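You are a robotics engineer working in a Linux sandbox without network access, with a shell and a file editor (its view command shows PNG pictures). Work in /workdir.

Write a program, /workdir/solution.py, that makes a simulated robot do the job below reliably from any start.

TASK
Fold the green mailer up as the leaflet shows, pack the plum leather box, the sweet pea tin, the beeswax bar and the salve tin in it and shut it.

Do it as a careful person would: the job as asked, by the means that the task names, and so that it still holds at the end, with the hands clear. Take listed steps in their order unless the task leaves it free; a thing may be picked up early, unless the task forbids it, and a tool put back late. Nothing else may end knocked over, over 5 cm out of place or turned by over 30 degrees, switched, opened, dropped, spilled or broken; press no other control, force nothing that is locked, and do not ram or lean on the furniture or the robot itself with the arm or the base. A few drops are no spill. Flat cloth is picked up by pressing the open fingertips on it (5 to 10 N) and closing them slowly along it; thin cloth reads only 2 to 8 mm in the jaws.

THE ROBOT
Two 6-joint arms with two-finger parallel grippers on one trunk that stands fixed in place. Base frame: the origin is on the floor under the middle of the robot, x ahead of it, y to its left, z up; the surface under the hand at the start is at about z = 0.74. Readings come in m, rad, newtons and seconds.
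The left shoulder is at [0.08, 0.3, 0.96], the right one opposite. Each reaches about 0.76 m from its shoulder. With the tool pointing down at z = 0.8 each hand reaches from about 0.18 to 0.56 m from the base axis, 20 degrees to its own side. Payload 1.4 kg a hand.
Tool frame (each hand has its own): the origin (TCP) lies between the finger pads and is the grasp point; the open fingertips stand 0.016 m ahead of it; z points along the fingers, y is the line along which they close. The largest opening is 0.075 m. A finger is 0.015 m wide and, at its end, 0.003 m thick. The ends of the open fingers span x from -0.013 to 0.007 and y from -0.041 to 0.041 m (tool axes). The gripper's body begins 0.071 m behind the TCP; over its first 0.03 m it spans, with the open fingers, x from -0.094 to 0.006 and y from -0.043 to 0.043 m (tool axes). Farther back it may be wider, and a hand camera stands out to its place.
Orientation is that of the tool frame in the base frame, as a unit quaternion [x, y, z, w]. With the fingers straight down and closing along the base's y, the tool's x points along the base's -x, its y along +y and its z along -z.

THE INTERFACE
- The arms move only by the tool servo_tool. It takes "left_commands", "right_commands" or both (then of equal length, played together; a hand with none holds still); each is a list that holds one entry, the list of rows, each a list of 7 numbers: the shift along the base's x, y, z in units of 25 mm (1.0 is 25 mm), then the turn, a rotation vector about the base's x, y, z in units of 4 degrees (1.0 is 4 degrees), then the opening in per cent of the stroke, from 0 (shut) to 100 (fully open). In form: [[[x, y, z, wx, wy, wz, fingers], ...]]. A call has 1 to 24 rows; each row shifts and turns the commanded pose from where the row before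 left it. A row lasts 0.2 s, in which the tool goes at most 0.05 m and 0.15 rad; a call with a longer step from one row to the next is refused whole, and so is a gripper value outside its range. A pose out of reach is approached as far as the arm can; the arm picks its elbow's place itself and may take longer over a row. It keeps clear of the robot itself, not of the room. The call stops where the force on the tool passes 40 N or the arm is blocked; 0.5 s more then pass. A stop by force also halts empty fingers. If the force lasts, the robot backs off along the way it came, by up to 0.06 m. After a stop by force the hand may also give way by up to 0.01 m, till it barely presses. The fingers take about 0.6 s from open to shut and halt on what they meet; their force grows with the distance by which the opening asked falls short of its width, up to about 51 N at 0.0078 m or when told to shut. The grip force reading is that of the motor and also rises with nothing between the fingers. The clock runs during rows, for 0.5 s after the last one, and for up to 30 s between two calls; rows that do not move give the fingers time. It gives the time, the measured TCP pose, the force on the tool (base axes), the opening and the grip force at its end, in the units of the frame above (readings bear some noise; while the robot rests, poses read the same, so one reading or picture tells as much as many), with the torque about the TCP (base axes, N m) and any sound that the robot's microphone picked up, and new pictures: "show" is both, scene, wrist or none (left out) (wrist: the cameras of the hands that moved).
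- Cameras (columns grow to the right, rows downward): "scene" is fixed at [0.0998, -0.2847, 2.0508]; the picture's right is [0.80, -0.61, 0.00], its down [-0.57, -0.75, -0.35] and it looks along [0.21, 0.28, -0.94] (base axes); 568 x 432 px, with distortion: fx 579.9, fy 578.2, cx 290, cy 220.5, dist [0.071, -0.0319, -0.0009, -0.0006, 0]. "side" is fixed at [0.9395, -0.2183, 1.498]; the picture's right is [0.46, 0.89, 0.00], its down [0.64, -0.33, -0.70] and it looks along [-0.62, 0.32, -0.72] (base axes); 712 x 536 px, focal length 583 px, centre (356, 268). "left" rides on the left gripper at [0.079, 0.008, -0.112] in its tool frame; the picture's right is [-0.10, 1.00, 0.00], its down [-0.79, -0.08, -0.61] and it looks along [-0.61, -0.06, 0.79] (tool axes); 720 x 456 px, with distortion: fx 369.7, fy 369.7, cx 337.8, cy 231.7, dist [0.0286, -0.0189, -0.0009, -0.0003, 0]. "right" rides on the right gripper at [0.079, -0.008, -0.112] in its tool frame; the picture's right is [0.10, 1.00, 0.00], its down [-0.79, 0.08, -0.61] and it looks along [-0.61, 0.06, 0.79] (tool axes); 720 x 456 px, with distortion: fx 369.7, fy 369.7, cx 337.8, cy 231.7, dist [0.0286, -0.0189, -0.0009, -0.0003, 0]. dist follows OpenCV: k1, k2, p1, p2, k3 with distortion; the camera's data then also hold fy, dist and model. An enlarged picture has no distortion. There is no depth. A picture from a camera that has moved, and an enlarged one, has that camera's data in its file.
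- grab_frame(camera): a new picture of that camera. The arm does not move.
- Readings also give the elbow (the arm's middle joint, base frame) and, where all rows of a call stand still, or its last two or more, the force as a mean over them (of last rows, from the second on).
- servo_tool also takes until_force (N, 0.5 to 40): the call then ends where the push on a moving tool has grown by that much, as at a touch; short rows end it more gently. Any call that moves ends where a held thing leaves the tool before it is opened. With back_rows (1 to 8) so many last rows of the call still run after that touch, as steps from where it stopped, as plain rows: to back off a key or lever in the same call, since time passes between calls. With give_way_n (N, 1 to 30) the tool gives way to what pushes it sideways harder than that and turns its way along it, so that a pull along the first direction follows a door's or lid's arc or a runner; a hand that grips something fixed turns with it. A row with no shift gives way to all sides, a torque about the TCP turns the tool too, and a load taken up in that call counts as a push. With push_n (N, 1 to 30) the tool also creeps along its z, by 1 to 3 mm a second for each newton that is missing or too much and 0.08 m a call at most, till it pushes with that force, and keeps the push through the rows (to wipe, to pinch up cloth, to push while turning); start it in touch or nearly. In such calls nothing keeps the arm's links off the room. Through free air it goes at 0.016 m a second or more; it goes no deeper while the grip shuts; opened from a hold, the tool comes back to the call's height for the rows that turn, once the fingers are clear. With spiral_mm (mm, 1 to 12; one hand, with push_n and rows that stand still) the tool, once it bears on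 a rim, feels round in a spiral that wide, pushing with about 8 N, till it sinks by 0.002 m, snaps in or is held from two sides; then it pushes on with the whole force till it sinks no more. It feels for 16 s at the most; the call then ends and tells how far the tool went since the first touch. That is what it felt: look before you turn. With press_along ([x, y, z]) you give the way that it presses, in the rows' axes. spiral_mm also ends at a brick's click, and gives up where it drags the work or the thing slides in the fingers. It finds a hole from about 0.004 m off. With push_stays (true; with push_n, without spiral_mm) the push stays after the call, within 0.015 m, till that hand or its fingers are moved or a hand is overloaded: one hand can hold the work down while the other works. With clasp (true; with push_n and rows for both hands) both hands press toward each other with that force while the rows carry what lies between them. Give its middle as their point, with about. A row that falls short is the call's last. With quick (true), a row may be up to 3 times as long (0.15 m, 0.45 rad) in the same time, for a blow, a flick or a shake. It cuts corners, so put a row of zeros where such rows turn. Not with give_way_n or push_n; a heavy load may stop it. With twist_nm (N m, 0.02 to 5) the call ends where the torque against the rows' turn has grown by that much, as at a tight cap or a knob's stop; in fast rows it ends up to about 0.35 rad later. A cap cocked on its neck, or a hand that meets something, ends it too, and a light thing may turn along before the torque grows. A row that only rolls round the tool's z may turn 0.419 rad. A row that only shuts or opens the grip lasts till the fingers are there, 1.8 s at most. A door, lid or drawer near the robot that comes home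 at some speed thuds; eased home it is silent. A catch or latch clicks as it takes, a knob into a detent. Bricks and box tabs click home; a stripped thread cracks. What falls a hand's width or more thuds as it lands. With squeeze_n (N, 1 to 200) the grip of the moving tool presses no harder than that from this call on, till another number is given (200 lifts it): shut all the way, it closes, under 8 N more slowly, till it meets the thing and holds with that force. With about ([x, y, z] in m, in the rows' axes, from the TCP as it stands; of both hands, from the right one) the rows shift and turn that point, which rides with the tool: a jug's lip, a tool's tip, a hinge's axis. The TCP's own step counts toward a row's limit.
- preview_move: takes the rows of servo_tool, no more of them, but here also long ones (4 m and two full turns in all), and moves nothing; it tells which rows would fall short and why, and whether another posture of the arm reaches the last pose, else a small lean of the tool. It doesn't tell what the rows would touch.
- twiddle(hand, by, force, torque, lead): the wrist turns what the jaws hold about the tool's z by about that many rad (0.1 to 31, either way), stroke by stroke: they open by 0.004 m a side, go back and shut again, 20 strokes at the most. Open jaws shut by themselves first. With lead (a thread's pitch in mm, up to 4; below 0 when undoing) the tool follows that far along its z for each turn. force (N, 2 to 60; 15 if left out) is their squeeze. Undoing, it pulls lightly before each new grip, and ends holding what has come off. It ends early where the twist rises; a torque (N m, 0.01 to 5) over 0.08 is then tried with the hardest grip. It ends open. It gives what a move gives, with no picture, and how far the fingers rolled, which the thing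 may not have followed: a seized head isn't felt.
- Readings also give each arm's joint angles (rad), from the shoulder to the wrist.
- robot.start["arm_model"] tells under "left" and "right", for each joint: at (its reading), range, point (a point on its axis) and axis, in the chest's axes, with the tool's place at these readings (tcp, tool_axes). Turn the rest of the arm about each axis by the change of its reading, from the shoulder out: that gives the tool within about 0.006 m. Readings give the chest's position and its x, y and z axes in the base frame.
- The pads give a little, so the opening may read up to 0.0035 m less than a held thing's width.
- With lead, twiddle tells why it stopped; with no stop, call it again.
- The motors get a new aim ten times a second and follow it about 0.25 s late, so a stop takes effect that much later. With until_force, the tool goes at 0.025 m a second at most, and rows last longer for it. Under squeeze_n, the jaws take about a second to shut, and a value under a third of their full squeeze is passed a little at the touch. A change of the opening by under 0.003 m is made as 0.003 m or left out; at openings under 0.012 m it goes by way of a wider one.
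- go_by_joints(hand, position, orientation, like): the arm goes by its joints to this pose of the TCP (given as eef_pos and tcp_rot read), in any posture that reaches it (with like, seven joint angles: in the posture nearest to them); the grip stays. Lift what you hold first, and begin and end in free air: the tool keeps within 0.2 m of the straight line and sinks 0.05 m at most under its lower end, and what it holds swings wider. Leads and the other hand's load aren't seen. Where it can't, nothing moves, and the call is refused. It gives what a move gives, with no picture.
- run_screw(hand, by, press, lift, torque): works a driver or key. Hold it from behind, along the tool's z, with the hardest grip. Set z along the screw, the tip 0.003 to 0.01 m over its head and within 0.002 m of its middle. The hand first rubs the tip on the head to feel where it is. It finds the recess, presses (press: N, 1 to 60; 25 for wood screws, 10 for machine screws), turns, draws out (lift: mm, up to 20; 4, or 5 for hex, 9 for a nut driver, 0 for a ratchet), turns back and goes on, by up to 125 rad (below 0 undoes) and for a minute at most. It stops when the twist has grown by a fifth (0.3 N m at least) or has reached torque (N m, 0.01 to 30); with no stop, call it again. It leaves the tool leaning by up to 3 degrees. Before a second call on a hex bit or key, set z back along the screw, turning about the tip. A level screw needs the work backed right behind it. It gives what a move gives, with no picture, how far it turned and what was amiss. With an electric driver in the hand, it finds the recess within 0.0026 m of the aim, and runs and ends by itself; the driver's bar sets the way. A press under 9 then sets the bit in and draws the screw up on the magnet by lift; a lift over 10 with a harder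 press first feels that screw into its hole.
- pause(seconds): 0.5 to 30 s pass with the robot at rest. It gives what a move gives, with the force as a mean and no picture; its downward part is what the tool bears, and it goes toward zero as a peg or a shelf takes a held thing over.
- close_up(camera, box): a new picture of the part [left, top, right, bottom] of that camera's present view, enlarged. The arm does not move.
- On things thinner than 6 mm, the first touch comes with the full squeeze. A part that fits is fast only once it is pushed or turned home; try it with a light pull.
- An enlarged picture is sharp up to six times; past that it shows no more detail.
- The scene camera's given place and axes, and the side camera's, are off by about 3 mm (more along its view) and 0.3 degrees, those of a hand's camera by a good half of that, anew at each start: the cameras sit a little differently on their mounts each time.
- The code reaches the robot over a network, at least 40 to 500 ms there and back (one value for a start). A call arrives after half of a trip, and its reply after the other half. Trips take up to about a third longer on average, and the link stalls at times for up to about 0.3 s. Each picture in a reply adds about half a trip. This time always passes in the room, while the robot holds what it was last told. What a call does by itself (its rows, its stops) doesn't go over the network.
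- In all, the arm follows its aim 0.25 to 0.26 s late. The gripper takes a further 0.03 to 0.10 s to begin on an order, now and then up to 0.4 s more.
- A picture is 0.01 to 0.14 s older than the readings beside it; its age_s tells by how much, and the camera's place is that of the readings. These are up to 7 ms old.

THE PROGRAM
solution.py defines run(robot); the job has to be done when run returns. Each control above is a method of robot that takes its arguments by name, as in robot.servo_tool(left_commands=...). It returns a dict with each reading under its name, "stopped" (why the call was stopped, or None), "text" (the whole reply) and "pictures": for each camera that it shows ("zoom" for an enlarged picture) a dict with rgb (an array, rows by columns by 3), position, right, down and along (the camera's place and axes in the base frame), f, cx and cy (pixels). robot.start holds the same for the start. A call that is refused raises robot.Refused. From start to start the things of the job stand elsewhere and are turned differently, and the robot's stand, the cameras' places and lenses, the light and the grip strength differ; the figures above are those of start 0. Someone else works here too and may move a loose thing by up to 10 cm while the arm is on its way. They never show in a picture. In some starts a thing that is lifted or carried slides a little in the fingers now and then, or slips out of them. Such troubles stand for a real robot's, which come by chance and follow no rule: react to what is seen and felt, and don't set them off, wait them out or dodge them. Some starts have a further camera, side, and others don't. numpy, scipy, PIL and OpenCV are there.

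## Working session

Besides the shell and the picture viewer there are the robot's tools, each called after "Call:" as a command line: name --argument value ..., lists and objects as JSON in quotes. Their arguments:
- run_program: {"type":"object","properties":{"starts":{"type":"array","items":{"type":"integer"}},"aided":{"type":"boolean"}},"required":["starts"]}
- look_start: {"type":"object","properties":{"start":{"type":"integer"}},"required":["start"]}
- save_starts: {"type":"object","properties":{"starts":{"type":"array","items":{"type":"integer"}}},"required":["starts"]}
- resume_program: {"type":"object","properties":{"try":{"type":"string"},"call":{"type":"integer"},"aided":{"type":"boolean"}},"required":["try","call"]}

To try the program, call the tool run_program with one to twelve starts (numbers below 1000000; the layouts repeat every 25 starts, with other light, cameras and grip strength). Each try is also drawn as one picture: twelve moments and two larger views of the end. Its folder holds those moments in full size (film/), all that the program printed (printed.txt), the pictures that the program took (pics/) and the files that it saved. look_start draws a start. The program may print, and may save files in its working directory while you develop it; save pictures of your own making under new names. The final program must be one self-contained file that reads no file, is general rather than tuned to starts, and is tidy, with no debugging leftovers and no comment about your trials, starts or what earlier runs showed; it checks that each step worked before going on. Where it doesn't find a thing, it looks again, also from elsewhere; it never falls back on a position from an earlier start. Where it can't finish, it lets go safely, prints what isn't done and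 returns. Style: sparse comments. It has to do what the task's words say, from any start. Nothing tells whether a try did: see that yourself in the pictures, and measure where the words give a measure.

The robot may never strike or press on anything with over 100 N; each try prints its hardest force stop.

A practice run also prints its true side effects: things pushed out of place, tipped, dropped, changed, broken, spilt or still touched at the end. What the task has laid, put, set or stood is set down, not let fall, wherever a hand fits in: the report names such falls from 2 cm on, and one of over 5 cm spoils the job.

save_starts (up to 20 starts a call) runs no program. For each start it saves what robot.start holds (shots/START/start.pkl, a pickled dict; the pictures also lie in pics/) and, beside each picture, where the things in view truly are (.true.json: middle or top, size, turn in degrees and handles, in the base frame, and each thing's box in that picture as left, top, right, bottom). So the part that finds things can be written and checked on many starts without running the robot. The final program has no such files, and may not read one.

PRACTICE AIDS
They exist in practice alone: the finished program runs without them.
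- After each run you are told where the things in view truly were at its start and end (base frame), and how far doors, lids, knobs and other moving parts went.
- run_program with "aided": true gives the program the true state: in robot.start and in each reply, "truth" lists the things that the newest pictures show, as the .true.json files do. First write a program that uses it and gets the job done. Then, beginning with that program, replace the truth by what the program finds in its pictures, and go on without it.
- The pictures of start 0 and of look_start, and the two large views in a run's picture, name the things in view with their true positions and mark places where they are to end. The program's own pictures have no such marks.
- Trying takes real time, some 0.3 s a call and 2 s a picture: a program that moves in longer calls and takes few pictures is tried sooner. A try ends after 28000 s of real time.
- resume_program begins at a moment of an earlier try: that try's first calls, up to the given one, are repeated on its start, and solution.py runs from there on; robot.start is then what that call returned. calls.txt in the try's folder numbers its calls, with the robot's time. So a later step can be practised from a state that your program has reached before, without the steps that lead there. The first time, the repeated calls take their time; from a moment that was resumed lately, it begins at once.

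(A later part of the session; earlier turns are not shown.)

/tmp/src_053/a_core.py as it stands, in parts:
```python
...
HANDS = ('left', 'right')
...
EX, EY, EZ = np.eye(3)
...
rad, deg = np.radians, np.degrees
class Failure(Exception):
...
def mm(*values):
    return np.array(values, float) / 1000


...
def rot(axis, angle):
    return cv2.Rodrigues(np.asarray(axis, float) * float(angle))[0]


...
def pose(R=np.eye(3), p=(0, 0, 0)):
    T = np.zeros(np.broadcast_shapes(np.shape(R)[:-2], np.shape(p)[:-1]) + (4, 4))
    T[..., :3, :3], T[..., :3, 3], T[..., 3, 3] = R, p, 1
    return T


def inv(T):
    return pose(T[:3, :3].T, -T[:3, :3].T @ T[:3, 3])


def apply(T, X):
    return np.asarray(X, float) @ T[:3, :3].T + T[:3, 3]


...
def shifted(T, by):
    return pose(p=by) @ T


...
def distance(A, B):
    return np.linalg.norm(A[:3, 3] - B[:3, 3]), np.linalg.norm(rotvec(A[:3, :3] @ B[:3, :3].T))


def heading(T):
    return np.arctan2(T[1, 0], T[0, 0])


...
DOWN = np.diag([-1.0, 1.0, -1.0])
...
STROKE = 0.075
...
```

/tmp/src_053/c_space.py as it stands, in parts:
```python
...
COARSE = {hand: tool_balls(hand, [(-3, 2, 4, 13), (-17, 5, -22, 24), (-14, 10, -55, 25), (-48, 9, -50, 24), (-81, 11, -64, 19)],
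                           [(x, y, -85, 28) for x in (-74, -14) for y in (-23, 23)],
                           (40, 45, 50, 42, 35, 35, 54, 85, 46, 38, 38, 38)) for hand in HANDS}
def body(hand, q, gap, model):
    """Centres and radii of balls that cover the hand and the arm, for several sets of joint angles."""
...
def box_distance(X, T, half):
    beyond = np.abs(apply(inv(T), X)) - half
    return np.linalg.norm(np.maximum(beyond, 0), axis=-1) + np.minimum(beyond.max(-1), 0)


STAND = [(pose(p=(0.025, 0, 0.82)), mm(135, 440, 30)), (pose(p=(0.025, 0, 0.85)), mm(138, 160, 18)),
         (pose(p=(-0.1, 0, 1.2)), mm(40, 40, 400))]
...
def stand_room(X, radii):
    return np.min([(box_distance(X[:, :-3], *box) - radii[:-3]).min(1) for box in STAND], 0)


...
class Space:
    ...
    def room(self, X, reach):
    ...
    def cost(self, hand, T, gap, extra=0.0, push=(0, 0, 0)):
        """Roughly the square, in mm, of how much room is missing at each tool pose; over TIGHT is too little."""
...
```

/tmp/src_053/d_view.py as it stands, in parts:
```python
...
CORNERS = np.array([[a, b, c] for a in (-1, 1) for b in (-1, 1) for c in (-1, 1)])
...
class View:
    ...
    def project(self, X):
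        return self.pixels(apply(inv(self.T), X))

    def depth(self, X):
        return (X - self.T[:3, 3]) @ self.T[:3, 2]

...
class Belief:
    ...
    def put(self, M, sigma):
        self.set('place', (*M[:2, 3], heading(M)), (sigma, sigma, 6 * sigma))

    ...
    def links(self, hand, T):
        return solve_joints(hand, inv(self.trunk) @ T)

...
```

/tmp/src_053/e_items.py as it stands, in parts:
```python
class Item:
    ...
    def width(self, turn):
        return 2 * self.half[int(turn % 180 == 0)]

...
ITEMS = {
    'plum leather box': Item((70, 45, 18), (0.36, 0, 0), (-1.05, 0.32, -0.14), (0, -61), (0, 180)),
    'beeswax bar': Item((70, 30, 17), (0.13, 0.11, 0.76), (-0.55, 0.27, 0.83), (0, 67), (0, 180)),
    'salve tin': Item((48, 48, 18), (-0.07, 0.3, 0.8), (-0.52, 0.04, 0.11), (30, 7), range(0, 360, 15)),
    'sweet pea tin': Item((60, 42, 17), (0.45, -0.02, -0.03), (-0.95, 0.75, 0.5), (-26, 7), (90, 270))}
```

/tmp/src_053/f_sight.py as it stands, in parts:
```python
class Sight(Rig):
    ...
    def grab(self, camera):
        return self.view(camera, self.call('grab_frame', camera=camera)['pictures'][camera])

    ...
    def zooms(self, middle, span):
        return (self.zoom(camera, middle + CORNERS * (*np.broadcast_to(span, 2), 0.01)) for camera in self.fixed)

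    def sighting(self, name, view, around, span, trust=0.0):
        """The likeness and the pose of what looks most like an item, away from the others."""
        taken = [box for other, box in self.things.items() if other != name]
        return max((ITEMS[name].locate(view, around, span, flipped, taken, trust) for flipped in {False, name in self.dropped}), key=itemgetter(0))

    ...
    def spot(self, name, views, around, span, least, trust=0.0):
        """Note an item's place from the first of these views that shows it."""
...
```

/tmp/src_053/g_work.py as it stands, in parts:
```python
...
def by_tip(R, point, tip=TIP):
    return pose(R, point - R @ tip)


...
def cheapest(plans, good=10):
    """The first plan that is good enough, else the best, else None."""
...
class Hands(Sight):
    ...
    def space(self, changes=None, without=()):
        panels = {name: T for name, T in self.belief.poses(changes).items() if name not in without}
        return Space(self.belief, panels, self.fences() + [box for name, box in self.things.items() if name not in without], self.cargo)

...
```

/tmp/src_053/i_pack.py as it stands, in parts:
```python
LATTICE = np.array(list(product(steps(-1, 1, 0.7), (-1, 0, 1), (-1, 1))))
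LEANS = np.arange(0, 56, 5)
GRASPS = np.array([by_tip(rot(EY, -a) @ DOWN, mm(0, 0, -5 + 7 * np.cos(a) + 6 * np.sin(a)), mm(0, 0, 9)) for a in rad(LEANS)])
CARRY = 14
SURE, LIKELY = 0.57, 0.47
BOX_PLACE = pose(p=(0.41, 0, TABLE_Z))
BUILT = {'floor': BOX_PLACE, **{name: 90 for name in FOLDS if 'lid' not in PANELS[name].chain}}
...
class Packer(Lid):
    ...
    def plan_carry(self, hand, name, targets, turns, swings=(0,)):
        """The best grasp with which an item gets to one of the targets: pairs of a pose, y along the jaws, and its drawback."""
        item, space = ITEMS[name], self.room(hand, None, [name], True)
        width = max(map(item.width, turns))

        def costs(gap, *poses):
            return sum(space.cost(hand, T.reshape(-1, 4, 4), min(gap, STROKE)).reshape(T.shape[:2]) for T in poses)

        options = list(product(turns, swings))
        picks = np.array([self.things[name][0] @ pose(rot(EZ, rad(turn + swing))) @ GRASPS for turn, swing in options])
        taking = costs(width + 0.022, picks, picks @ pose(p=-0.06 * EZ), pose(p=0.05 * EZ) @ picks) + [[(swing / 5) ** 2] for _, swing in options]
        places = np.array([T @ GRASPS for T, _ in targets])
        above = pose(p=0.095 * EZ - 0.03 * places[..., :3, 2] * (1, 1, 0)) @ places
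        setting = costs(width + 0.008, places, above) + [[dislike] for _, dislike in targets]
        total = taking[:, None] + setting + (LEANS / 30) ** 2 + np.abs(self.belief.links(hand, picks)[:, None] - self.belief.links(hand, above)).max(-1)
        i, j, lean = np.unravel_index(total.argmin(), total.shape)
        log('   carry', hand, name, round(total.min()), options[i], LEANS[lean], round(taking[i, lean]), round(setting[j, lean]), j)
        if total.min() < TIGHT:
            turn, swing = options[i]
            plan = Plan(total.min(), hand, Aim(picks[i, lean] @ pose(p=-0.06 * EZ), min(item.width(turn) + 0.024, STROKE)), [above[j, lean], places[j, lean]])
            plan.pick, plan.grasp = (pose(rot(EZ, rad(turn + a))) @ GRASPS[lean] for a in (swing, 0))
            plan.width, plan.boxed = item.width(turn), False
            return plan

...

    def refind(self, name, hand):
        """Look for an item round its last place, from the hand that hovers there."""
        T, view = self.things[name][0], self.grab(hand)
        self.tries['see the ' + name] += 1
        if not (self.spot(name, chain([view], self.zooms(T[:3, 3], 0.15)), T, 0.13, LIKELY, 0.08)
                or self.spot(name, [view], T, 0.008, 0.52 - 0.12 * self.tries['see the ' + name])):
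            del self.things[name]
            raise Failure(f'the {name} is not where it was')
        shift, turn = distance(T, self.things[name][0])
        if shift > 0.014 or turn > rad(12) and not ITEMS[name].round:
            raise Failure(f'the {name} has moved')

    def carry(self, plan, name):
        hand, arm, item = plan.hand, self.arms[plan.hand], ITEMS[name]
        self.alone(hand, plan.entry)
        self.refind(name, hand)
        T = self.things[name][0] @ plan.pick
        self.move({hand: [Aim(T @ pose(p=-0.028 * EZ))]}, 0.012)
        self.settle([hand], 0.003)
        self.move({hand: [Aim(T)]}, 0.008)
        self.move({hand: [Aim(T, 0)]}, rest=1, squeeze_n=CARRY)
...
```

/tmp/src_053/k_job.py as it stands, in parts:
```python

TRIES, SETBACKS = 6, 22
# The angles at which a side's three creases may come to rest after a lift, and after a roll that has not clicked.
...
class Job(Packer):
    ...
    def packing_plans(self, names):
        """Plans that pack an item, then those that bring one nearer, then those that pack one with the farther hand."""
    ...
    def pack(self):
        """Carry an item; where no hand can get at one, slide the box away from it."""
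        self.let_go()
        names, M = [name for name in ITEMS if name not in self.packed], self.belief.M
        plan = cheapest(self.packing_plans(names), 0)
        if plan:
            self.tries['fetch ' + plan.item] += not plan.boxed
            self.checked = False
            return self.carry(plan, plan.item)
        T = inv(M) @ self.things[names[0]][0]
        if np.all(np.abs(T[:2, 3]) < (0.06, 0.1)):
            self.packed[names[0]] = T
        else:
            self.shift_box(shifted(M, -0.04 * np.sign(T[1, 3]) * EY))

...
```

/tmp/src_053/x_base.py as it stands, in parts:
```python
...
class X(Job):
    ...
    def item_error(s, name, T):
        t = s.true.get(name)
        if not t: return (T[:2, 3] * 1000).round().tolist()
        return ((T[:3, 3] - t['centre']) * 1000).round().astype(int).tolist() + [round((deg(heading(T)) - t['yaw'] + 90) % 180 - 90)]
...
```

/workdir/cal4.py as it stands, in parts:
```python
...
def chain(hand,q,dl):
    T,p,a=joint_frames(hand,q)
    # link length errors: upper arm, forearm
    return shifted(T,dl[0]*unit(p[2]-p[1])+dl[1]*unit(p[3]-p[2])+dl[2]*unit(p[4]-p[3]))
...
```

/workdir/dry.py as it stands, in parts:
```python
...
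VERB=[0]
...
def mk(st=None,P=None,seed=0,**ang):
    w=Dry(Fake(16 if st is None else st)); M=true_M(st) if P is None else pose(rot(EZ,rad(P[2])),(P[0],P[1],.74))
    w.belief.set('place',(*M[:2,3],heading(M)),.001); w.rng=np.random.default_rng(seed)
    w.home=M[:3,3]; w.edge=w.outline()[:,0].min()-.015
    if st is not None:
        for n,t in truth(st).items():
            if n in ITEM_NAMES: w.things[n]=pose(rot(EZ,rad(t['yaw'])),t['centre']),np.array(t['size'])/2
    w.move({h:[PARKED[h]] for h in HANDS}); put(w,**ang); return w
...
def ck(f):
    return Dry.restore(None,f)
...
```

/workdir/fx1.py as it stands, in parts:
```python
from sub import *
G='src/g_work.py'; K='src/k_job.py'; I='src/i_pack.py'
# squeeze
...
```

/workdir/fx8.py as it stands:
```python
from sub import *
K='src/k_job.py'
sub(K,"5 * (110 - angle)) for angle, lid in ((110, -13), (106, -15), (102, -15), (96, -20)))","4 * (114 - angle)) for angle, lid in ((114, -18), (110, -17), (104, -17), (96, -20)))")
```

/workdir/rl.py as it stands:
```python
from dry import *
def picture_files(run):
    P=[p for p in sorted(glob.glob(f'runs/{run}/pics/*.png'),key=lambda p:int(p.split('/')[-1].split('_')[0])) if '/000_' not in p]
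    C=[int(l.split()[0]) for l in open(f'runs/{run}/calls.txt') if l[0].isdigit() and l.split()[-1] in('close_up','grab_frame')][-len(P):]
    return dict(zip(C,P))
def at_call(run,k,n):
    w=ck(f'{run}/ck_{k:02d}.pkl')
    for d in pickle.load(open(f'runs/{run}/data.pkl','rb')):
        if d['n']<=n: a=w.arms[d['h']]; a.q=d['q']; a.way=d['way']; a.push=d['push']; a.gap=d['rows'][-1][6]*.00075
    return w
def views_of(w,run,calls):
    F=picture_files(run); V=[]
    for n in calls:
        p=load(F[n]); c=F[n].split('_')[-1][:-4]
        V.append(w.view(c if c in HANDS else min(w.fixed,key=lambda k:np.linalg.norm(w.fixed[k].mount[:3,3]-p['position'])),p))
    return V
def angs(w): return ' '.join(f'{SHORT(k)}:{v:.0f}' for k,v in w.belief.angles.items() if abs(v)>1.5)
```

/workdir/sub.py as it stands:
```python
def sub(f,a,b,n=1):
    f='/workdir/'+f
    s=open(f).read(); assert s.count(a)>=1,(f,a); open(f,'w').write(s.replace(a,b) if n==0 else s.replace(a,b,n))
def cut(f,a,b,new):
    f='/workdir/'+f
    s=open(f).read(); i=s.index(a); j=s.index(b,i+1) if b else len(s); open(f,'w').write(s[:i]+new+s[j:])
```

View /workdir/pics/a.png

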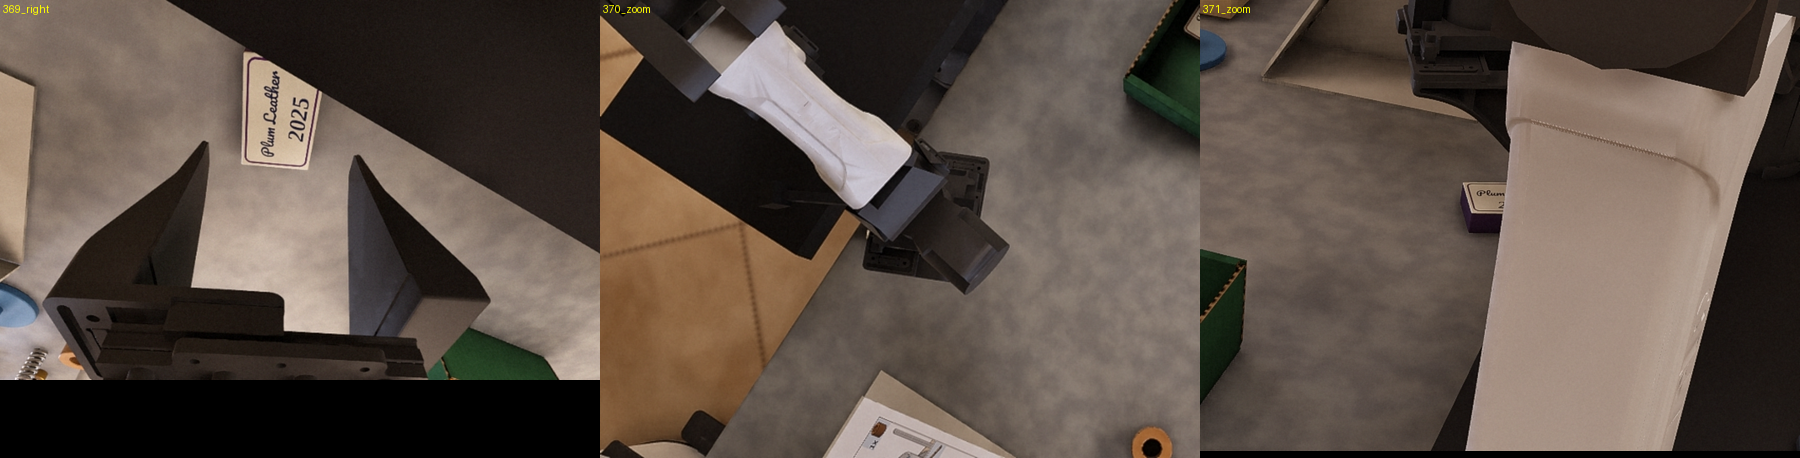

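```bash
cd /workdir; sed -n 1,135p src/d_view.py
```

```text
TABLE_COLOUR = np.array([160, 140, 120.0])
TABLE_SPOTS = np.array(list(product(np.arange(0.3, 0.67, 0.01), np.arange(-0.33, 0.28, 0.01), [TABLE_Z])))
# A tone is lightness, redness and yellowness, against the table's colour.
TONE_AXES = np.float32([[1 / 3, 1, 0.5], [1 / 3, -1, 0.5], [1 / 3, 0, -1]])
CHEST = pose(p=(0, 0, 0.96))
CORNERS = np.array([[a, b, c] for a in (-1, 1) for b in (-1, 1) for c in (-1, 1)])
# The pale frame printed on the lid's outside: points on the line, each with one to either side of it.
FRAME = np.array([[mm(x + d, y, 0) for d in (0, -4, 4)] for x in (145.8, 253.2) for y in range(-75, 76, 5)]
                 + [[mm(x, y + d, 0) for d in (0, -4, 4)] for y in (-84.5, 84.5) for x in range(155, 246, 5)])


class View:
    """A picture with its camera, and its pixels sorted by colour."""

    def __init__(self, camera, picture, arm=None):
        axes = np.c_[picture['right'], picture['down'], picture['along']]
        self.camera, self.T = camera, pose(Rot.from_matrix(axes).as_matrix(), picture['position'])
        self.mount, self.q = (inv(joint_frames(camera, arm.q)[0]) @ self.T, arm.links) if arm else (self.T, None)
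        self.f = np.array([picture['f'], picture.get('fy') or picture['f']])
        self.c = np.array([picture['cx'], picture['cy']]) - 0.5
        self.dist = np.zeros(5) if picture.get('dist') is None else np.array(picture['dist'], float)
        self.rgb = cv2.GaussianBlur(np.asarray(picture['rgb'], np.float32), (0, 0), 0.7)
        self.shape = self.rgb.shape[:2]
        self.hidden = np.zeros(self.shape, np.uint8)

    def pixels(self, X):
        """Pixels of points given in the camera's frame."""
        z = np.maximum(X[..., 2], 0.004)
        x, y = X[..., 0] / z, X[..., 1] / z
        k1, k2, p1, p2, k3 = self.dist
        r2 = np.minimum(x * x + y * y, 1.8)
        g = 1 + r2 * (k1 + r2 * (k2 + r2 * k3))
        xy = np.stack([x * g + p1 * 2 * x * y + p2 * (r2 + 2 * x * x), y * g + p1 * (r2 + 2 * y * y) + p2 * 2 * x * y], -1)
        return xy * self.f + self.c

    def project(self, X):
        return self.pixels(apply(inv(self.T), X))

    def depth(self, X):
        return (X - self.T[:3, 3]) @ self.T[:3, 2]

    def sample(self, image, uv, outside=0):
        flat = np.ascontiguousarray(uv, np.float32).reshape(-1, 2)
        padded = np.resize(flat, (max(1, -(-len(flat) // 1000)), 1000, 2))
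        got = cv2.remap(image, padded, None, cv2.INTER_LINEAR, borderMode=cv2.BORDER_CONSTANT, borderValue=outside)
        return got.reshape((-1,) + image.shape[2:])[:len(flat)].reshape(uv.shape[:-1] + image.shape[2:])

    def shows(self, uv, items=False):
        return self.sample(self.arms if items else self.hidden, uv, 1) == 0

    def hide(self, balls, boxes):
        self.hidden[:] = 0
        if self.camera in HANDS:
            self.hidden[int(0.775 * self.shape[0]):] = 1
        for X, radii in balls:
            for uv, z, r in zip(self.project(X), self.depth(X), radii):
                if z > r + 0.03 and np.abs(uv).max() < 3000:
                    cv2.circle(self.hidden, tuple(np.round(uv).astype(int)), int(self.f[0] * (1.15 * r + 0.003) / z), 1, -1)
        for k, (T, half) in enumerate(STAND[:1] + boxes):
            X = apply(T, CORNERS * half)
            if self.depth(X).min() > 0.03:
                cv2.fillConvexPoly(self.hidden, cv2.convexHull(np.clip(self.project(X), -9e3, 9e3).astype(np.int32)), 1)
            if k == 0:
                self.arms = self.hidden.copy()

    def balance(self, table):
        """Take the colour cast out by the table's colour, or by the one given where too little of it is seen."""
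        uv = self.project(TABLE_SPOTS)
        seen = self.sample(self.rgb, uv[self.shows(uv) & (self.depth(TABLE_SPOTS) > 0.05)])
        seen = seen[(seen[:, 0] + seen[:, 2] > 1.65 * seen[:, 1]) & (seen[:, 1] > 50)]
        self.table = np.median(seen, 0) if len(seen) > 120 else table
        colour = self.rgb / np.float32(self.table)
        self.tone = np.log(colour + 0.12) @ TONE_AXES
        r, g, b = cv2.split(colour * np.float32(TABLE_COLOUR * self.table[1] / TABLE_COLOUR[1]))
        self.tint = g - np.maximum(r, b)
        self.green = self.tint / (np.max([r, g, b], 0) + 12)
        self.greenness = cv2.resize(np.clip(self.green / 0.04 - 1, -1, 1) * (self.hidden == 0), None, fx=0.5, fy=0.5, interpolation=cv2.INTER_AREA)

    def cover(self, poses):
        """The green less the other colours within the panels' outlines, in square metres at one metre."""
        inside = np.zeros(self.greenness.shape, np.uint8)
        for name, T in poses.items():
            X = apply(inv(self.T) @ T, PANELS[name].corners)
            X = X[X[:, 2] > 0.03]
            if len(X) > 2:
                corners = np.clip(self.pixels(X) - 0.5, -4e3, 4e3) * 8
                cv2.fillConvexPoly(inside, cv2.convexHull(corners.astype(np.int32)), 1, shift=4)
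        return self.greenness[inside > 0].sum() * 4 / self.f.prod()

    def frame(self, lid):
        """How many points of the printed frame are seen where this pose of the lid puts them."""
        X = apply(lid, FRAME)
        uv = self.project(X)
        light = self.sample(self.tone, uv)[..., 0]
        seen = self.shows(uv, True).all(1) & (self.depth(X[:, 0]) > 0.05) & (apply(inv(lid), self.T[:3, 3])[2] < -0.03)
        return np.clip((light[:, 0] - light[:, 1:].max(1)) / 0.5, 0, 1) @ seen

    def edges(self, poses, names):
        """For each panel: the points where its face should be seen to end, and the way out in the picture."""
        eye, found = self.T[:3, 3], []
        for name in names:
            panel, T = PANELS[name], poses[name]
            spots = panel.spots + CARD * EZ * (apply(inv(T), eye)[2] > 0)
            X, out = apply(T, spots), panel.normals @ T[:3, :3].T
            sight = eye - X
            sight /= np.linalg.norm(sight, axis=1)[:, None]
            uv, scale = self.project(X), self.f[0] / np.maximum(self.depth(X), 0.01)
            along = np.cross(T[:3, 2], out)
            t = self.project(X + 0.001 * along) - uv
            n = np.c_[t[:, 1], -t[:, 0]] / (np.linalg.norm(t, axis=1)[:, None] + 1e-9)
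            n *= np.where(((self.project(X + 0.001 * out) - uv) * n).sum(1) < 0, -1, 1)[:, None]
            ok = (self.depth(X) > 0.04) & self.shows(uv) & (np.abs(sight @ T[:3, 2]) * scale > 70)
            across = np.cross(along, sight)
            across *= (np.sign((across * out).sum(1)) / (np.linalg.norm(across, axis=1) + 1e-9))[:, None]
            rim = np.abs((across @ T[:3, 2])) * CARD * scale * ((sight * out).sum(1) > 0) * panel.cut
            found.append((name, spots[ok], X[ok], uv[ok], n[ok], across[ok] / scale[ok, None], rim[ok]))
        edges = []
        for name, spots, X, uv, n, pixel, rim in found:
            if len(X):
                front = first_hit(eye, np.r_[X - 2 * pixel, X + 2.5 * pixel], poses, name).reshape(2, -1)
                ok = (front.min(0) > 0.998) & ((rim > 1.3) | (front[1] == np.inf))
                edges.append((name, spots[ok], uv[ok], n[ok]))
        return edges

    def green_ends(self, uv, n, reach):
        """How far along n the nearest end of the green lies; nan where there is none within reach."""
        most = int(reach.max())
        offsets = np.arange(-most - 3, most + 4)
        line = uv[:, None] + offsets[:, None] * n[:, None]
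        green, tint, clear = self.sample(self.green, line), self.sample(self.tint, line), self.shows(line)
        drop = tint[:, 2:-4] - tint[:, 4:-2]
        before, after = np.maximum(green[:, :-6], green[:, 1:-5]), np.minimum(green[:, 4:-2], green[:, 5:-1])
        good = (before > 0.06) & (after < 0.45 * before) & clear[:, :-6] & clear[:, 6:] & (drop > 3)
```

```bash
cd /workdir; sed -n 1,175p src/g_work.py
```

```text
def facing(z, x):
    z = unit(z)
    x = unit(x - z * (z @ x))
    return np.c_[x, np.cross(z, x), z]


def by_tip(R, point, tip=TIP):
    return pose(R, point - R @ tip)


def palm_down(T):
    """The poses lowered till the palm rests on a side wall."""
    return shifted(T, np.multiply.outer(TABLE_Z + 0.075 - T[..., 2, :] @ (*PALM, 1), EZ))


def crease(fold, angle, rest):
    """About the torque that holds a crease at this angle."""
    return PANELS[fold].length * (0.75 + angle / 400) * min((angle - rest) / (12 + 0.8 * max(rest, 0)), 1)


def rest_after(angle):
    return 0.58 * (angle - 12)


DIRECTIONS = np.array([unit(d) for d in product((-1, -0.4, 0, 0.4, 1), repeat=3) if max(map(abs, d)) == 1])
HOLD, CLAMP, BRIDGE, SQUEEZE, SPAN = 20, 14, 22, 28, 0.07
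FLAP_END = 0.2483
ROUTES = ((0.02, 12), (0.008, 150), (0.002, 150))
# Rolling a side: angles of its two top creases, the fingertip's place on the inner wall, tilt, push, drag, the outer finger's place.
ROLL = ((23, 9, 36, 11, 2, 0.5, 200), (30, 9, 26, 11, 3, 1, 200), (55, 9, 24, 11, 3.6, 0.5, 200), (80, 10, 24, 12, 4.3, 0.5, 200),
        (95, 18, 24, 12, 4.6, 1, 132), (93, 42, 29, 9, 4.3, 2, 126), (92, 62, 38, 4, 3.5, 2, 118), (90, 77, 46, 0, 3, 2, 115),
        (90, 84, 49, 0, 1, 1, 114))
SIDES = {hand: [f'{hand} {name}' for name in ('outer', 'top', 'inner')] for hand in HANDS}
HOLDING = np.array([rot(EZ, rad(turn)) @ DOWN @ rot(EY, rad(lean)) for turn in range(0, 360, 30) for lean in (-12, 0, 12, 24)])
PARKED = {hand: Aim(pose(facing(-EZ, np.array([-0.5, s, 0])), (0.31, 0.3 * s, 0.93)), 0.04) for hand, s in SIDE.items()}


class Plan:
    """A stroke of one hand from a free entry on, with the pose in which the other hand holds the mailer down."""

    def __init__(self, cost, hand, entry, path, hold=None):
        self.cost, self.hand, self.entry, self.path, self.hold = cost, hand, entry, path, hold


class Key:
    """A moment of a stroke across a crease. The fingertip's place and its push are given outward and up."""

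    def __init__(self, state, tip, tilt, gap, push):
        self.state, self.tip, self.tilt, self.gap, self.push = state, np.array(tip), tilt, gap, push


def dearer(plan, by):
    if plan:
        plan.cost += by
    return plan


def cheapest(plans, good=10):
    """The first plan that is good enough, else the best, else None."""
    found = []
    for plan in filter(None, plans):
        found.append(plan)
        if plan.cost < good:
            break
    return min(found, key=lambda plan: plan.cost, default=None)


def best_plan(plans, what, good=10):
    plan = cheapest(plans, good)
    if not plan:
        raise NoPlan(f'no hand can get at the {what}')
    return plan


class Hands(Sight):
    """Travel through free space, and holding the mailer.

    The holding hand either presses it down, or has a grip: on an 'ear', the 'front', both 'ears', a 'side' or the 'back'."""

    holding, grip, way_out = None, None, None

    def fences(self):
        """Boxes round the leaflet and the neighbouring workplace; an item that lies there shows that they end sooner."""
        for T, _ in self.things.values():
            x, y, _ = T[:3, 3] - self.home
            if x > 0.3 and abs(y) > 0.12:
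                self.bounds[int(y > 0)] = min(self.bounds[int(y > 0)], abs(y) - 0.06)
            self.bounds[2] = max(self.bounds[2], 0.075 - y)
            self.bounds[3] = max(self.bounds[3], (0.055 - y) * (x > 0.16))
        right, left, far, near = self.bounds
        leaflet = pose(rot(EY, rad(27)), self.home + 0.335 * EX) @ pose(p=(0.1, (left - right) / 2, 0.1))
        neighbours = [(pose(p=self.home + (x + 0.4, -0.2 - y, 0)), np.array([0.4, 0.2, height]))
                      for x, y, height in ((-0.3, far, 0.15), (-0.08, far + 0.02, 0.27), (0.19, near, 0.045), (0.28, near, 0.11))]
        return [(leaflet, np.array([0.1, (left + right) / 2, 0.26])), *neighbours]

    def space(self, changes=None, without=()):
        panels = {name: T for name, T in self.belief.poses(changes).items() if name not in without}
        return Space(self.belief, panels, self.fences() + [box for name, box in self.things.items() if name not in without], self.cargo)

    def grips(self, hand):
        return self.holding == hand and self.grip is not None

    def hold(self, hand, way_out, grip=None):
        self.let_go()
        self.holding, self.way_out, self.grip = hand, way_out, grip

    def room(self, hand, changes=None, without=(), alone=False):
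        """The space of a working hand, beside the other one where that grips a wall or is to be parked."""
        other, space = OTHER[hand], self.space(changes, without)
        aim = self.arms[other].aim if self.grips(other) else PARKED[other] if alone else None
        return space.beside(other, aim.T, aim.gap, aim.push) if aim else space

    def way(self, hand, start, goal, space):
        """Aims along a clear way. The jaws change their opening on the way, or else travel with the smaller one."""
        wide, small = (choice((start, goal), key=lambda aim: aim.gap) for choice in (max, min))
        choices = [{start.gap, goal.gap}]
        if wide.gap > small.gap and all(space.cost(hand, wide.T[None], gap)[0] < 30 for gap in steps(small.gap, wide.gap, 0.01)[:-1]):
            choices.append({small.gap})
        for ask, gaps in product(ROUTES, choices):
            poses = route(hand, start.T, goal.T, gaps, space, *ask)
            if poses:
                near = sum(space.cost(hand, np.array(poses), max(gaps), extra) > 30 for extra in (0.022, 0.04, 0.06))
                pace = 0.45 + 0.3 * np.max([np.pad(near, 2)[k:k + len(poses)] for k in (1, 2, 3)], 0)
                first, last = (gap if gap in gaps else small.gap for gap in (start.gap, goal.gap))
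                way = [Aim(T, last if k > len(poses) // 3 else first, rows=pace[k]) for k, T in enumerate(poses)]
                return [Aim(start.T, first, rows=3)] * int(first != start.gap) + way + [Aim(goal.T, goal.gap, rows=0.01 if last == goal.gap else 3)]

    def ways(self, goals):
        """Clear ways for the hands, taken in the order given, or None."""
        now, ways, alone = {hand: arm.aim for hand, arm in self.arms.items()}, {}, self.space()
        for hand, goal in goals.items():
            other = now[OTHER[hand]]
            space = alone.beside(OTHER[hand], other.T, other.gap, other.push)
            if space.cost(hand, goal.T[None], goal.gap)[0] > alone.cost(hand, goal.T[None], goal.gap)[0] + TIGHT:
                return None
            ways[hand], now[hand] = self.way(hand, now[hand], goal, space), goal
            if not ways[hand]:
                return None
        return ways

    def together(self, ways):
        balls = []
        for hand, way in ways.items():
            at = spread(self.arms[hand].aim, way, 0.045, 0.135)[1]
            balls.append(body(hand, self.belief.joints(hand, np.array([at(t).T for t in np.arange(1, 20) / 20])), STROKE, COARSE))
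        return apart(*balls).min() > ARM_MARGIN

    def arrange(self, goals, last=False):
        """Bring the hands to these aims through free space."""
        goals = {hand: goal for hand, goal in goals.items()
                 if max(*distance(self.arms[hand].aim.T, goal.T), abs(self.arms[hand].aim.gap - goal.gap)) > 1e-4}
        if not goals:
            return
        if self.holding in goals:
            self.let_go()
        ways = self.ways(goals) or len(goals) > 1 and self.ways(dict(reversed(goals.items())))
        if not ways:
            if last:
                raise Failure('there is no clear way for the hands')
            self.arrange({hand: Aim(PARKED[hand].T, 0) if hand in self.cargo else PARKED[hand]
                          for hand in HANDS if hand in goals or not self.grips(hand)}, True)
            return self.arrange(goals, True)
        for batch in [ways] if len(ways) > 1 and self.together(ways) else [dict([way]) for way in ways.items()]:
            self.move(batch, 0.045, 0.135, **({'carrying': True} if self.cargo else {'squeeze_n': 200}))
            astray = [hand for hand in batch if np.any(np.greater(distance(self.arms[hand].T, self.arms[hand].aim.T), (0.025, rad(9))))]
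            for hand in astray:
                self.realign(hand)
            if astray:
                raise Stopped('a hand has not got to its place')

    def alone(self, hand, goal):
        """Bring a hand to this aim, and the other out of its way unless it has a grip."""
        other = OTHER[hand]
```

```bash
cd /workdir; export OMP_NUM_THREADS=1; cat > t_stand.py <<'EOF'
from rl import *
import sys
def table(w,hand,name):
    item=ITEMS[name]; space=w.room(hand,None,[name],True); T0=w.things[name][0]
    print(name,T0[:3,3],round(deg(heading(T0))))
    A=np.arange(-30,31,5)
    G=np.array([by_tip(rot(EY,-a)@DOWN,mm(0,0,-5+7*np.cos(a)+6*abs(np.sin(a))),mm(0,0,9)) for a in rad(A)])
    print('lean       ',A)
    for turn in (0,180,90,270):
      for sw in (0,-9,9,-18,18):
        P=T0@pose(rot(EZ,rad(turn+sw)))@G
        gap=min(item.width(turn)+.022,STROKE)
        c=sum(space.cost(hand,T,gap) for T in (P,P@pose(p=-.06*EZ),pose(p=.05*EZ)@P))
        if c.min()<300:
            X,r=body(hand,w.belief.links(hand,P)-w.belief[hand+' joints'],gap,COARSE)
            print(f'{turn:4d}{sw:4d} c',np.minimum(c,999).round().astype(int),' room',(stand_room(X,r)*1000).round().astype(int))
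w=ck('053_start400/ck_27.pkl'); table(w,'left','beeswax bar')
w=ck('053_start404/ck_22.pkl'); table(w,'right','plum leather box')
EOF
python3 t_stand.py
```

```text
beeswax bar [0.234 0.404 0.748] 16
lean        [-30 -25 -20 -15 -10  -5   0   5  10  15  20  25  30]
   0   0 c [  0   0   0   0   0   1  43 151 352 680 999 999 999]  room [ 53  44  35  27  21  15   8   1  -7 -16 -26 -37 -48]
   0  -9 c [  0   0   0   0   0   0  36 137 330 642 999 999 999]  room [ 53  44  35  28  22  16   9   1  -7 -16 -25 -36 -47]
   0   9 c [  0   0   0   0   0   1  49 163 373 726 999 999 999]  room [ 52  44  35  27  21  15   7   0  -8 -17 -27 -38 -49]
   0 -18 c [  0   0   0   0   0   0  29 123 307 608 999 999 999]  room [ 54  45  36  28  22  16   9   2  -6 -15 -25 -35 -34]
   0  18 c [  0   0   0   0   0   2  55 175 393 784 999 999 999]  room [ 52  44  36  28  21  14   7  -1  -9 -18 -28 -38 -49]
 270   9 c [110 144 188 255 348 470 622 791 990 999 999 999 999]  room [ 16  14  13  11   9   6   4   1  -1  -4  -7 -10 -13]
 270  18 c [  8  11  23  51  97 179 310 482 703 974 999 999 999]  room [ 26  23  21  19  16  13  10   6   3  -1  -4  -8 -12]
plum leather box [ 0.215 -0.348  0.749] 24
lean        [-30 -25 -20 -15 -10  -5   0   5  10  15  20  25  30]
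   0   0 c [  0   0   0   0   0   0   7  89 354 844 999 999 999]  room [ 40  38  36  31  26  20  13   6  -3 -12 -21 -32 -36]
   0  -9 c [  0   0   0   0   0   0  11  81 265 668 999 999 999]  room [ 46  42  35  30  25  19  12   5  -3 -12 -22 -33 -44]
   0   9 c [  2   2   3   4   5  24  94 264 539 999 999 999 999]  room [ 34  31  29  24  20  16  11   6  -2 -11 -21 -21 -23]
   0 -18 c [  0   0   0   0   0   0  16  94 263 592 999 999 999]  room [ 47  40  34  29  24  18  11   4  -4 -13 -23 -34 -45]
   0  18 c [ 28  29  32  48  83 160 334 582 910 999 999 999 999]  room [ 27  24  20  17  13   9   5   0  -4 -10 -13 -18 -23]
```

```bash
cd /workdir; export OMP_NUM_THREADS=1; cat > ed1.py <<'EOF'
from sub import *
f='src/i_pack.py'
sub(f,"""LEANS = np.arange(0, 56, 5)
GRASPS = np.array([by_tip(rot(EY, -a) @ DOWN, mm(0, 0, -5 + 7 * np.cos(a) + 6 * np.sin(a)), mm(0, 0, 9)) for a in rad(LEANS)])
""","""# The hand leans over away from the robot only for an item that lies close to the stand.
LEANS = np.r_[0:56:5, -5:-21:-5]
GRASPS = np.array([by_tip(rot(EY, -a) @ DOWN, mm(0, 0, -5 + 7 * np.cos(a) + max(6 * np.sin(a), -12 * np.sin(a))), mm(0, 0, 9)) for a in rad(LEANS)])
""")
sub(f,"""        total = taking[:, None] + setting + (LEANS / 30) ** 2 + np.abs(self.belief.links(hand, picks)[:, None] - self.belief.links(hand, above)).max(-1)
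""","""        travel = np.abs(self.belief.links(hand, picks)[:, None] - self.belief.links(hand, above)).max(-1)
        total = taking[:, None] + setting + travel + (LEANS / 30) ** 2 + 4 * (LEANS < 0)
""")
cut(f,"""    def refind(self""","""    def carry(self""",'''    def refind(self, name, hand):
        """Look for an item round its last place, from the hand that hovers there; the hand may hide it after a search has found it."""
        T, view = self.things[name][0], self.grab(hand)
        if not (self.spot(name, chain([view], self.zooms(T[:3, 3], 0.15)), T, 0.13, LIKELY, 0.08) or self.spot(name, [view], T, 0.008, 0.4, 0.3)):
            self.tries['see the ' + name] += 1
            if self.tries['see the ' + name] % 2:
                del self.things[name]
                raise Failure(f'the {name} is not where it was')
        shift, turn = distance(T, self.things[name][0])
        if shift > 0.014 or turn > rad(12) and not ITEMS[name].round:
            raise Failure(f'the {name} has moved')

''')
f='src/d_view.py'
sub(f,"""            X = apply(T, CORNERS * half)
            if self.depth(X).min() > 0.03:
                cv2.fillConvexPoly(self.hidden, cv2.convexHull(np.clip(self.project(X), -9e3, 9e3).astype(np.int32)), 1)
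""","""            X = apply(T, BOX_EDGES * half)
            X = X[self.depth(X) > 0.02]
            if len(X):
                cv2.fillConvexPoly(self.hidden, cv2.convexHull(self.project(X).astype(np.int32)), 1)
""")
sub(f,"""# The pale frame""","""BOX_EDGES = np.array([np.roll((t, a, b), k) for t in np.linspace(-1, 1, 60) for a in (-1, 1) for b in (-1, 1) for k in range(3)])
# The pale frame""")
f='src/k_job.py'
sub(f,"TRIES, SETBACKS = 6, 22","TRIES, SETBACKS = 8, 24")
sub(f,'''        """Carry an item; where no hand can get at one, slide the box away from it."""''','''        """Carry an item; where no hand can get at one, look for it again or slide the box away from it."""''')
sub(f,"""        T = inv(M) @ self.things[names[0]][0]
        if np.all(np.abs(T[:2, 3]) < (0.06, 0.1)):
            self.packed[names[0]] = T
        else:
""","""        name, T = names[0], inv(M) @ self.things[names[0]][0]
        self.tries['reach the ' + name] += 1
        if np.all(np.abs(T[:2, 3]) < (0.06, 0.1)):
            self.packed[name] = T
        elif self.tries['reach the ' + name] % 3 == 1 or abs(T[1, 3]) > 0.32:
            del self.things[name]
        else:
""")
EOF
cat sub.py; python3 ed1.py; grep -n "GRASPS\[" src/*.py; cat v6.py
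cat > t_mask.py <<'EOF'
from rl import *
VERB[0]=1
ims=[]
for run,k,n,name in (('053_start404',22,327,'plum leather box'),('053_start400',26,409,'beeswax bar')):
    w=at_call(run,k,n); v=views_of(w,run,[n])[0]
    T=w.things[name][0]
    for args in ((0.13,.08),(.008,.3)):
        s,P=w.sighting(name,v,T,*args); print(name,round(s,2),w.item_error(name,P))
    im=v.rgb.copy(); im[v.arms>0]=im[v.arms>0]*.6+(100,0,0); ims.append(im)
Image.fromarray(np.hstack(ims).clip(0,255).astype('uint8')).save('pics/a.png')
EOF
python3 t_mask.py
```

```text
def sub(f,a,b,n=1):
    f='/workdir/'+f
    s=open(f).read(); assert s.count(a)>=1,(f,a); open(f,'w').write(s.replace(a,b) if n==0 else s.replace(a,b,n))
def cut(f,a,b,new):
    f='/workdir/'+f
    s=open(f).read(); i=s.index(a); j=s.index(b,i+1) if b else len(s); open(f,'w').write(s[:i]+new+s[j:])
src/i_pack.py:76:            plan.pick, plan.grasp = (pose(rot(EZ, rad(turn + a))) @ GRASPS[lean] for a in (swing, 0))
src/i_pack.py:103:        tight = sum(later.cost(hand, ready @ GRASPS[5] @ pose(p=-back * EZ), gap, 0.004) for back in (0, 0.06))
from rl import *
import re
for f in sorted(glob.glob(sys.argv[1])):
    run=f.split('/')[1]; L=open(f).read().split('\n'); k=None
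    for i,l in enumerate(L):
        if l.startswith('STEP'): k=int(l.split()[1]); step=l
        m=re.match(r'   spot (sweet pea tin|plum leather box) (left|right) (\S+) \[(.*)\]',l)
        if m and L[i-1][0].isdigit() and ('pack item' in step or 'aside' in step):
            n=int(L[i-1].split()[0]); name=m[1]; e=eval(m[4])
            w=at_call(run,k,n); v,=views_of(w,run,[n+1])
            T=w.things[name][0]
            s0,T0=w.sighting(name,v,T,.13,1.0)
            s1,T1=w.sighting(name,v,T0@pose(rot(EZ,np.pi/2)),.13,1.0)
            s2,T2=w.sighting(name,v,T,.13,.08)
            print(run,k,name[:5],m[3],e,'| expected %.2f'%s0,w.item_error(name,T0),'turned %.2f'%s1,'| new %.2f'%s2,w.item_error(name,T2),flush=True)
plum leather box 0.3 [10, 6, 0, -11]
plum leather box 0.29 [10, 6, 0, -13]
beeswax bar 0.72 [-1, -4, 0, 0]
beeswax bar 0.72 [0, -4, 0, 0]
```

View /workdir/pics/a.png

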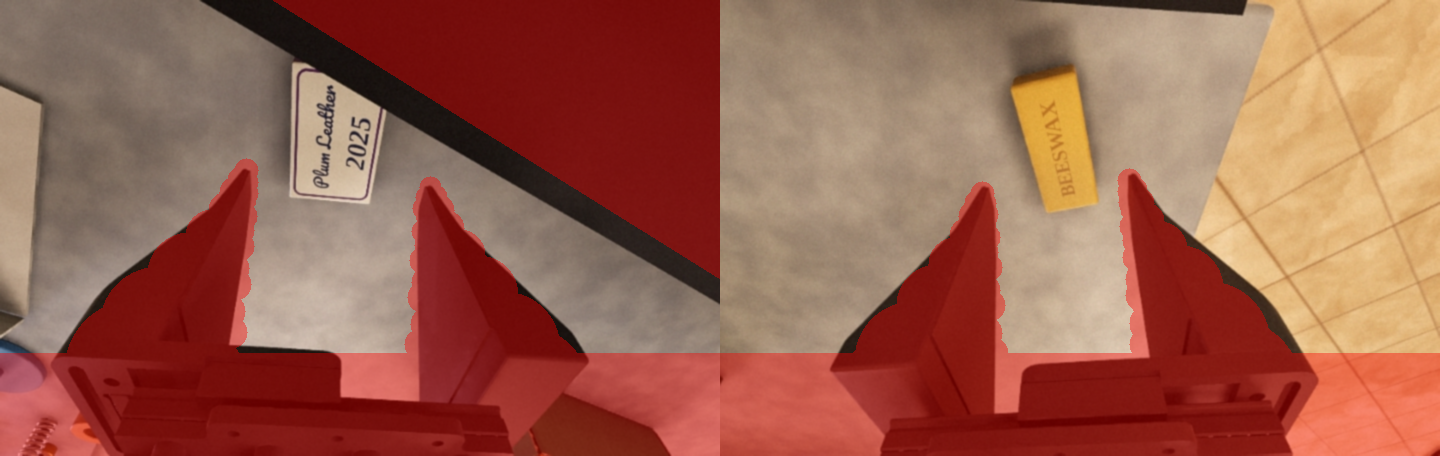

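```bash
cd /workdir; export OMP_NUM_THREADS=1; python3 - <<'EOF'
from sub import *
sub('src/d_view.py',"""        for k, (T, half) in enumerate(STAND[:1] + boxes):""","""        plate = STAND[0][0], STAND[0][1] + 0.012 * EX * (self.camera in HANDS)
        for k, (T, half) in enumerate([plate] + boxes):""")
EOF
python3 t_mask.py
cat > t_mc.py <<'EOF'
from rl import *
rng=np.random.default_rng(int(sys.argv[2]))
for st in eval(sys.argv[1]):
    w=mk(st)
    if len(w.things)<4: continue
    w.belief.put(BOX_PLACE,.001); put(w,**{k:v for k,v in BUILT.items() if k!='floor'}); w.belief.locked|={k for k in BUILT if k!='floor'}
    for name in ITEMS:
        T0,h=w.things[name]; out=[]
        for k in range(3):
            for _ in range(100):
                a=rng.uniform(0,7); d=0 if k==0 else rng.uniform(.04,.1); T=shifted(T0,(d*np.cos(a),d*np.sin(a),0))
                rim=apply(T,ITEMS[name].rim)
                ok=rim[:,0].min()>max(w.edge,.175) and all(box_distance(rim,*b).min()>.01 for b in w.space(None,[name]).boxes) and box_distance(rim,w.M,mm(70,112,100)).min()>.01
                if ok or k==0: break
            w.things[name]=T,h
            p=cheapest(w.packing_plans([name]),0)
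            out.append(f"({T[0,3]:.2f},{T[1,3]:.2f},{deg(heading(T)):.0f}) "+('NONE' if not p else f"{'pack' if p.boxed else 'fetch'} {p.cost:.0f} lean{deg(np.arctan2(p.grasp[:2,2]@p.grasp[:2,0]*-1,1)):.0f}"))
        w.things[name]=T0,h
        print(st,name[:5],' | '.join(out),flush=True)
EOF
(timeout 500 python3 t_mc.py "range(0,25,2)" 1 > /tmp/mc_a.txt 2>&1 &); timeout 500 python3 t_mc.py "range(1,25,2)" 2 > /tmp/mc_b.txt 2>&1; sleep 15; cat /tmp/mc_a.txt /tmp/mc_b.txt | wc -l; grep -h "NONE\|Error\|lean-" /tmp/mc_a.txt /tmp/mc_b.txt
```

```text
plum leather box 0.16 [4, 4, 0, 0]
plum leather box 0.16 [4, 4, 0, 0]
beeswax bar 0.7 [-1, -4, 0, 0]
beeswax bar 0.7 [0, -4, 0, 0]
100
0 plum  (0.27,-0.23,180) fetch 27 lean-0 | (0.32,-0.22,180) fetch 27 lean10 | (0.33,-0.21,180) pack 13 lean18
0 beesw (0.23,0.41,-164) fetch 30 lean-5 | (0.27,0.35,-164) fetch 26 lean-0 | (0.27,0.46,-164) fetch 26 lean-0
0 salve (0.43,-0.23,118) pack 3 lean27 | (0.40,-0.16,118) pack 11 lean25 | (0.51,-0.17,118) fetch 26 lean-0
2 plum  (0.58,-0.20,85) pack 14 lean18 | (0.63,-0.14,85) NONE | (0.63,-0.25,85) NONE
4 plum  (0.21,-0.35,-156) fetch 30 lean-5 | (0.25,-0.38,-156) fetch 29 lean-0 | (0.29,-0.30,-156) fetch 26 lean5
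6 plum  (0.37,-0.25,156) pack 5 lean23 | (0.45,-0.26,156) pack 5 lean23 | (0.36,-0.16,156) fetch 33 lean-18
10 beesw (0.29,0.16,141) pack 16 lean18 | (0.29,0.21,141) pack 14 lean18 | (0.25,0.24,141) fetch 27 lean-0
12 beesw (0.28,0.25,-172) fetch 29 lean-0 | (0.32,0.20,-172) fetch 29 lean-0 | (0.27,0.19,-172) fetch 33 lean-5
12 sweet (0.42,0.21,4) pack 5 lean21 | (0.46,0.16,4) fetch 48 lean-14 | (0.43,0.31,4) pack 1 lean18
14 beesw (0.23,0.35,130) fetch 27 lean-0 | (0.27,0.40,130) pack 9 lean23 | (0.29,0.30,130) pack 11 lean23
14 salve (0.21,-0.20,7) fetch 30 lean-5 | (0.24,-0.27,7) fetch 26 lean-0 | (0.27,-0.17,7) pack 5 lean27
22 beesw (0.36,0.31,30) pack 7 lean23 | (0.31,0.26,30) pack 16 lean18 | (0.29,0.32,30) fetch 26 lean-0
24 plum  (0.35,-0.35,-155) fetch 31 lean-0 | (0.42,-0.35,-155) fetch 31 lean-0 | (0.40,-0.34,-155) pack 16 lean18
1 plum  (0.31,-0.29,147) pack 16 lean18 | (0.26,-0.21,147) fetch 32 lean-5 | (0.33,-0.34,147) pack 10 lean23
1 beesw (0.27,0.29,133) pack 16 lean18 | (0.24,0.36,133) pack 21 lean18 | (0.24,0.25,133) fetch 26 lean-0
3 plum  (0.27,-0.26,51) fetch 29 lean-0 | (0.31,-0.30,51) fetch 38 lean-14 | (0.28,-0.30,51) fetch 35 lean-18
5 plum  (0.32,-0.27,168) fetch 26 lean-0 | (0.40,-0.24,168) pack 6 lean23 | (0.37,-0.29,168) pack 6 lean23
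7 beesw (0.26,0.28,-127) fetch 26 lean-0 | (0.35,0.29,-127) pack 7 lean23 | (0.32,0.28,-127) pack 7 lean23
11 salve (0.30,-0.23,-136) pack 11 lean25 | (0.31,-0.16,-136) pack 4 lean27 | (0.28,-0.19,-136) fetch 26 lean-0
13 beesw (0.40,0.17,-133) pack 13 lean23 | (0.33,0.16,-133) pack 15 lean18 | (0.46,0.17,-133) fetch 33 lean-14
13 salve (0.27,-0.35,166) pack 4 lean27 | (0.34,-0.32,166) pack 3 lean27 | (0.25,-0.30,166) fetch 26 lean-0
17 plum  (0.47,-0.30,-110) fetch 34 lean-18 | (0.46,-0.23,-110) fetch 43 lean14 | (0.42,-0.27,-110) fetch 29 lean10
17 sweet (0.68,0.40,-44) fetch 28 lean26 | (0.77,0.40,-44) NONE | (0.69,0.45,-44) fetch 32 lean27
19 beesw (0.23,0.24,76) fetch 34 lean-14 | (0.22,0.29,76) fetch 34 lean-18 | (0.25,0.30,76) pack 9 lean23
23 beesw (0.30,0.32,-151) fetch 26 lean-0 | (0.29,0.39,-151) fetch 26 lean-0 | (0.30,0.42,-151) pack 22 lean18
23 salve (0.27,-0.22,-103) fetch 28 lean-0 | (0.31,-0.21,-103) pack 6 lean27 | (0.20,-0.22,-103) fetch 32 lean-5
```

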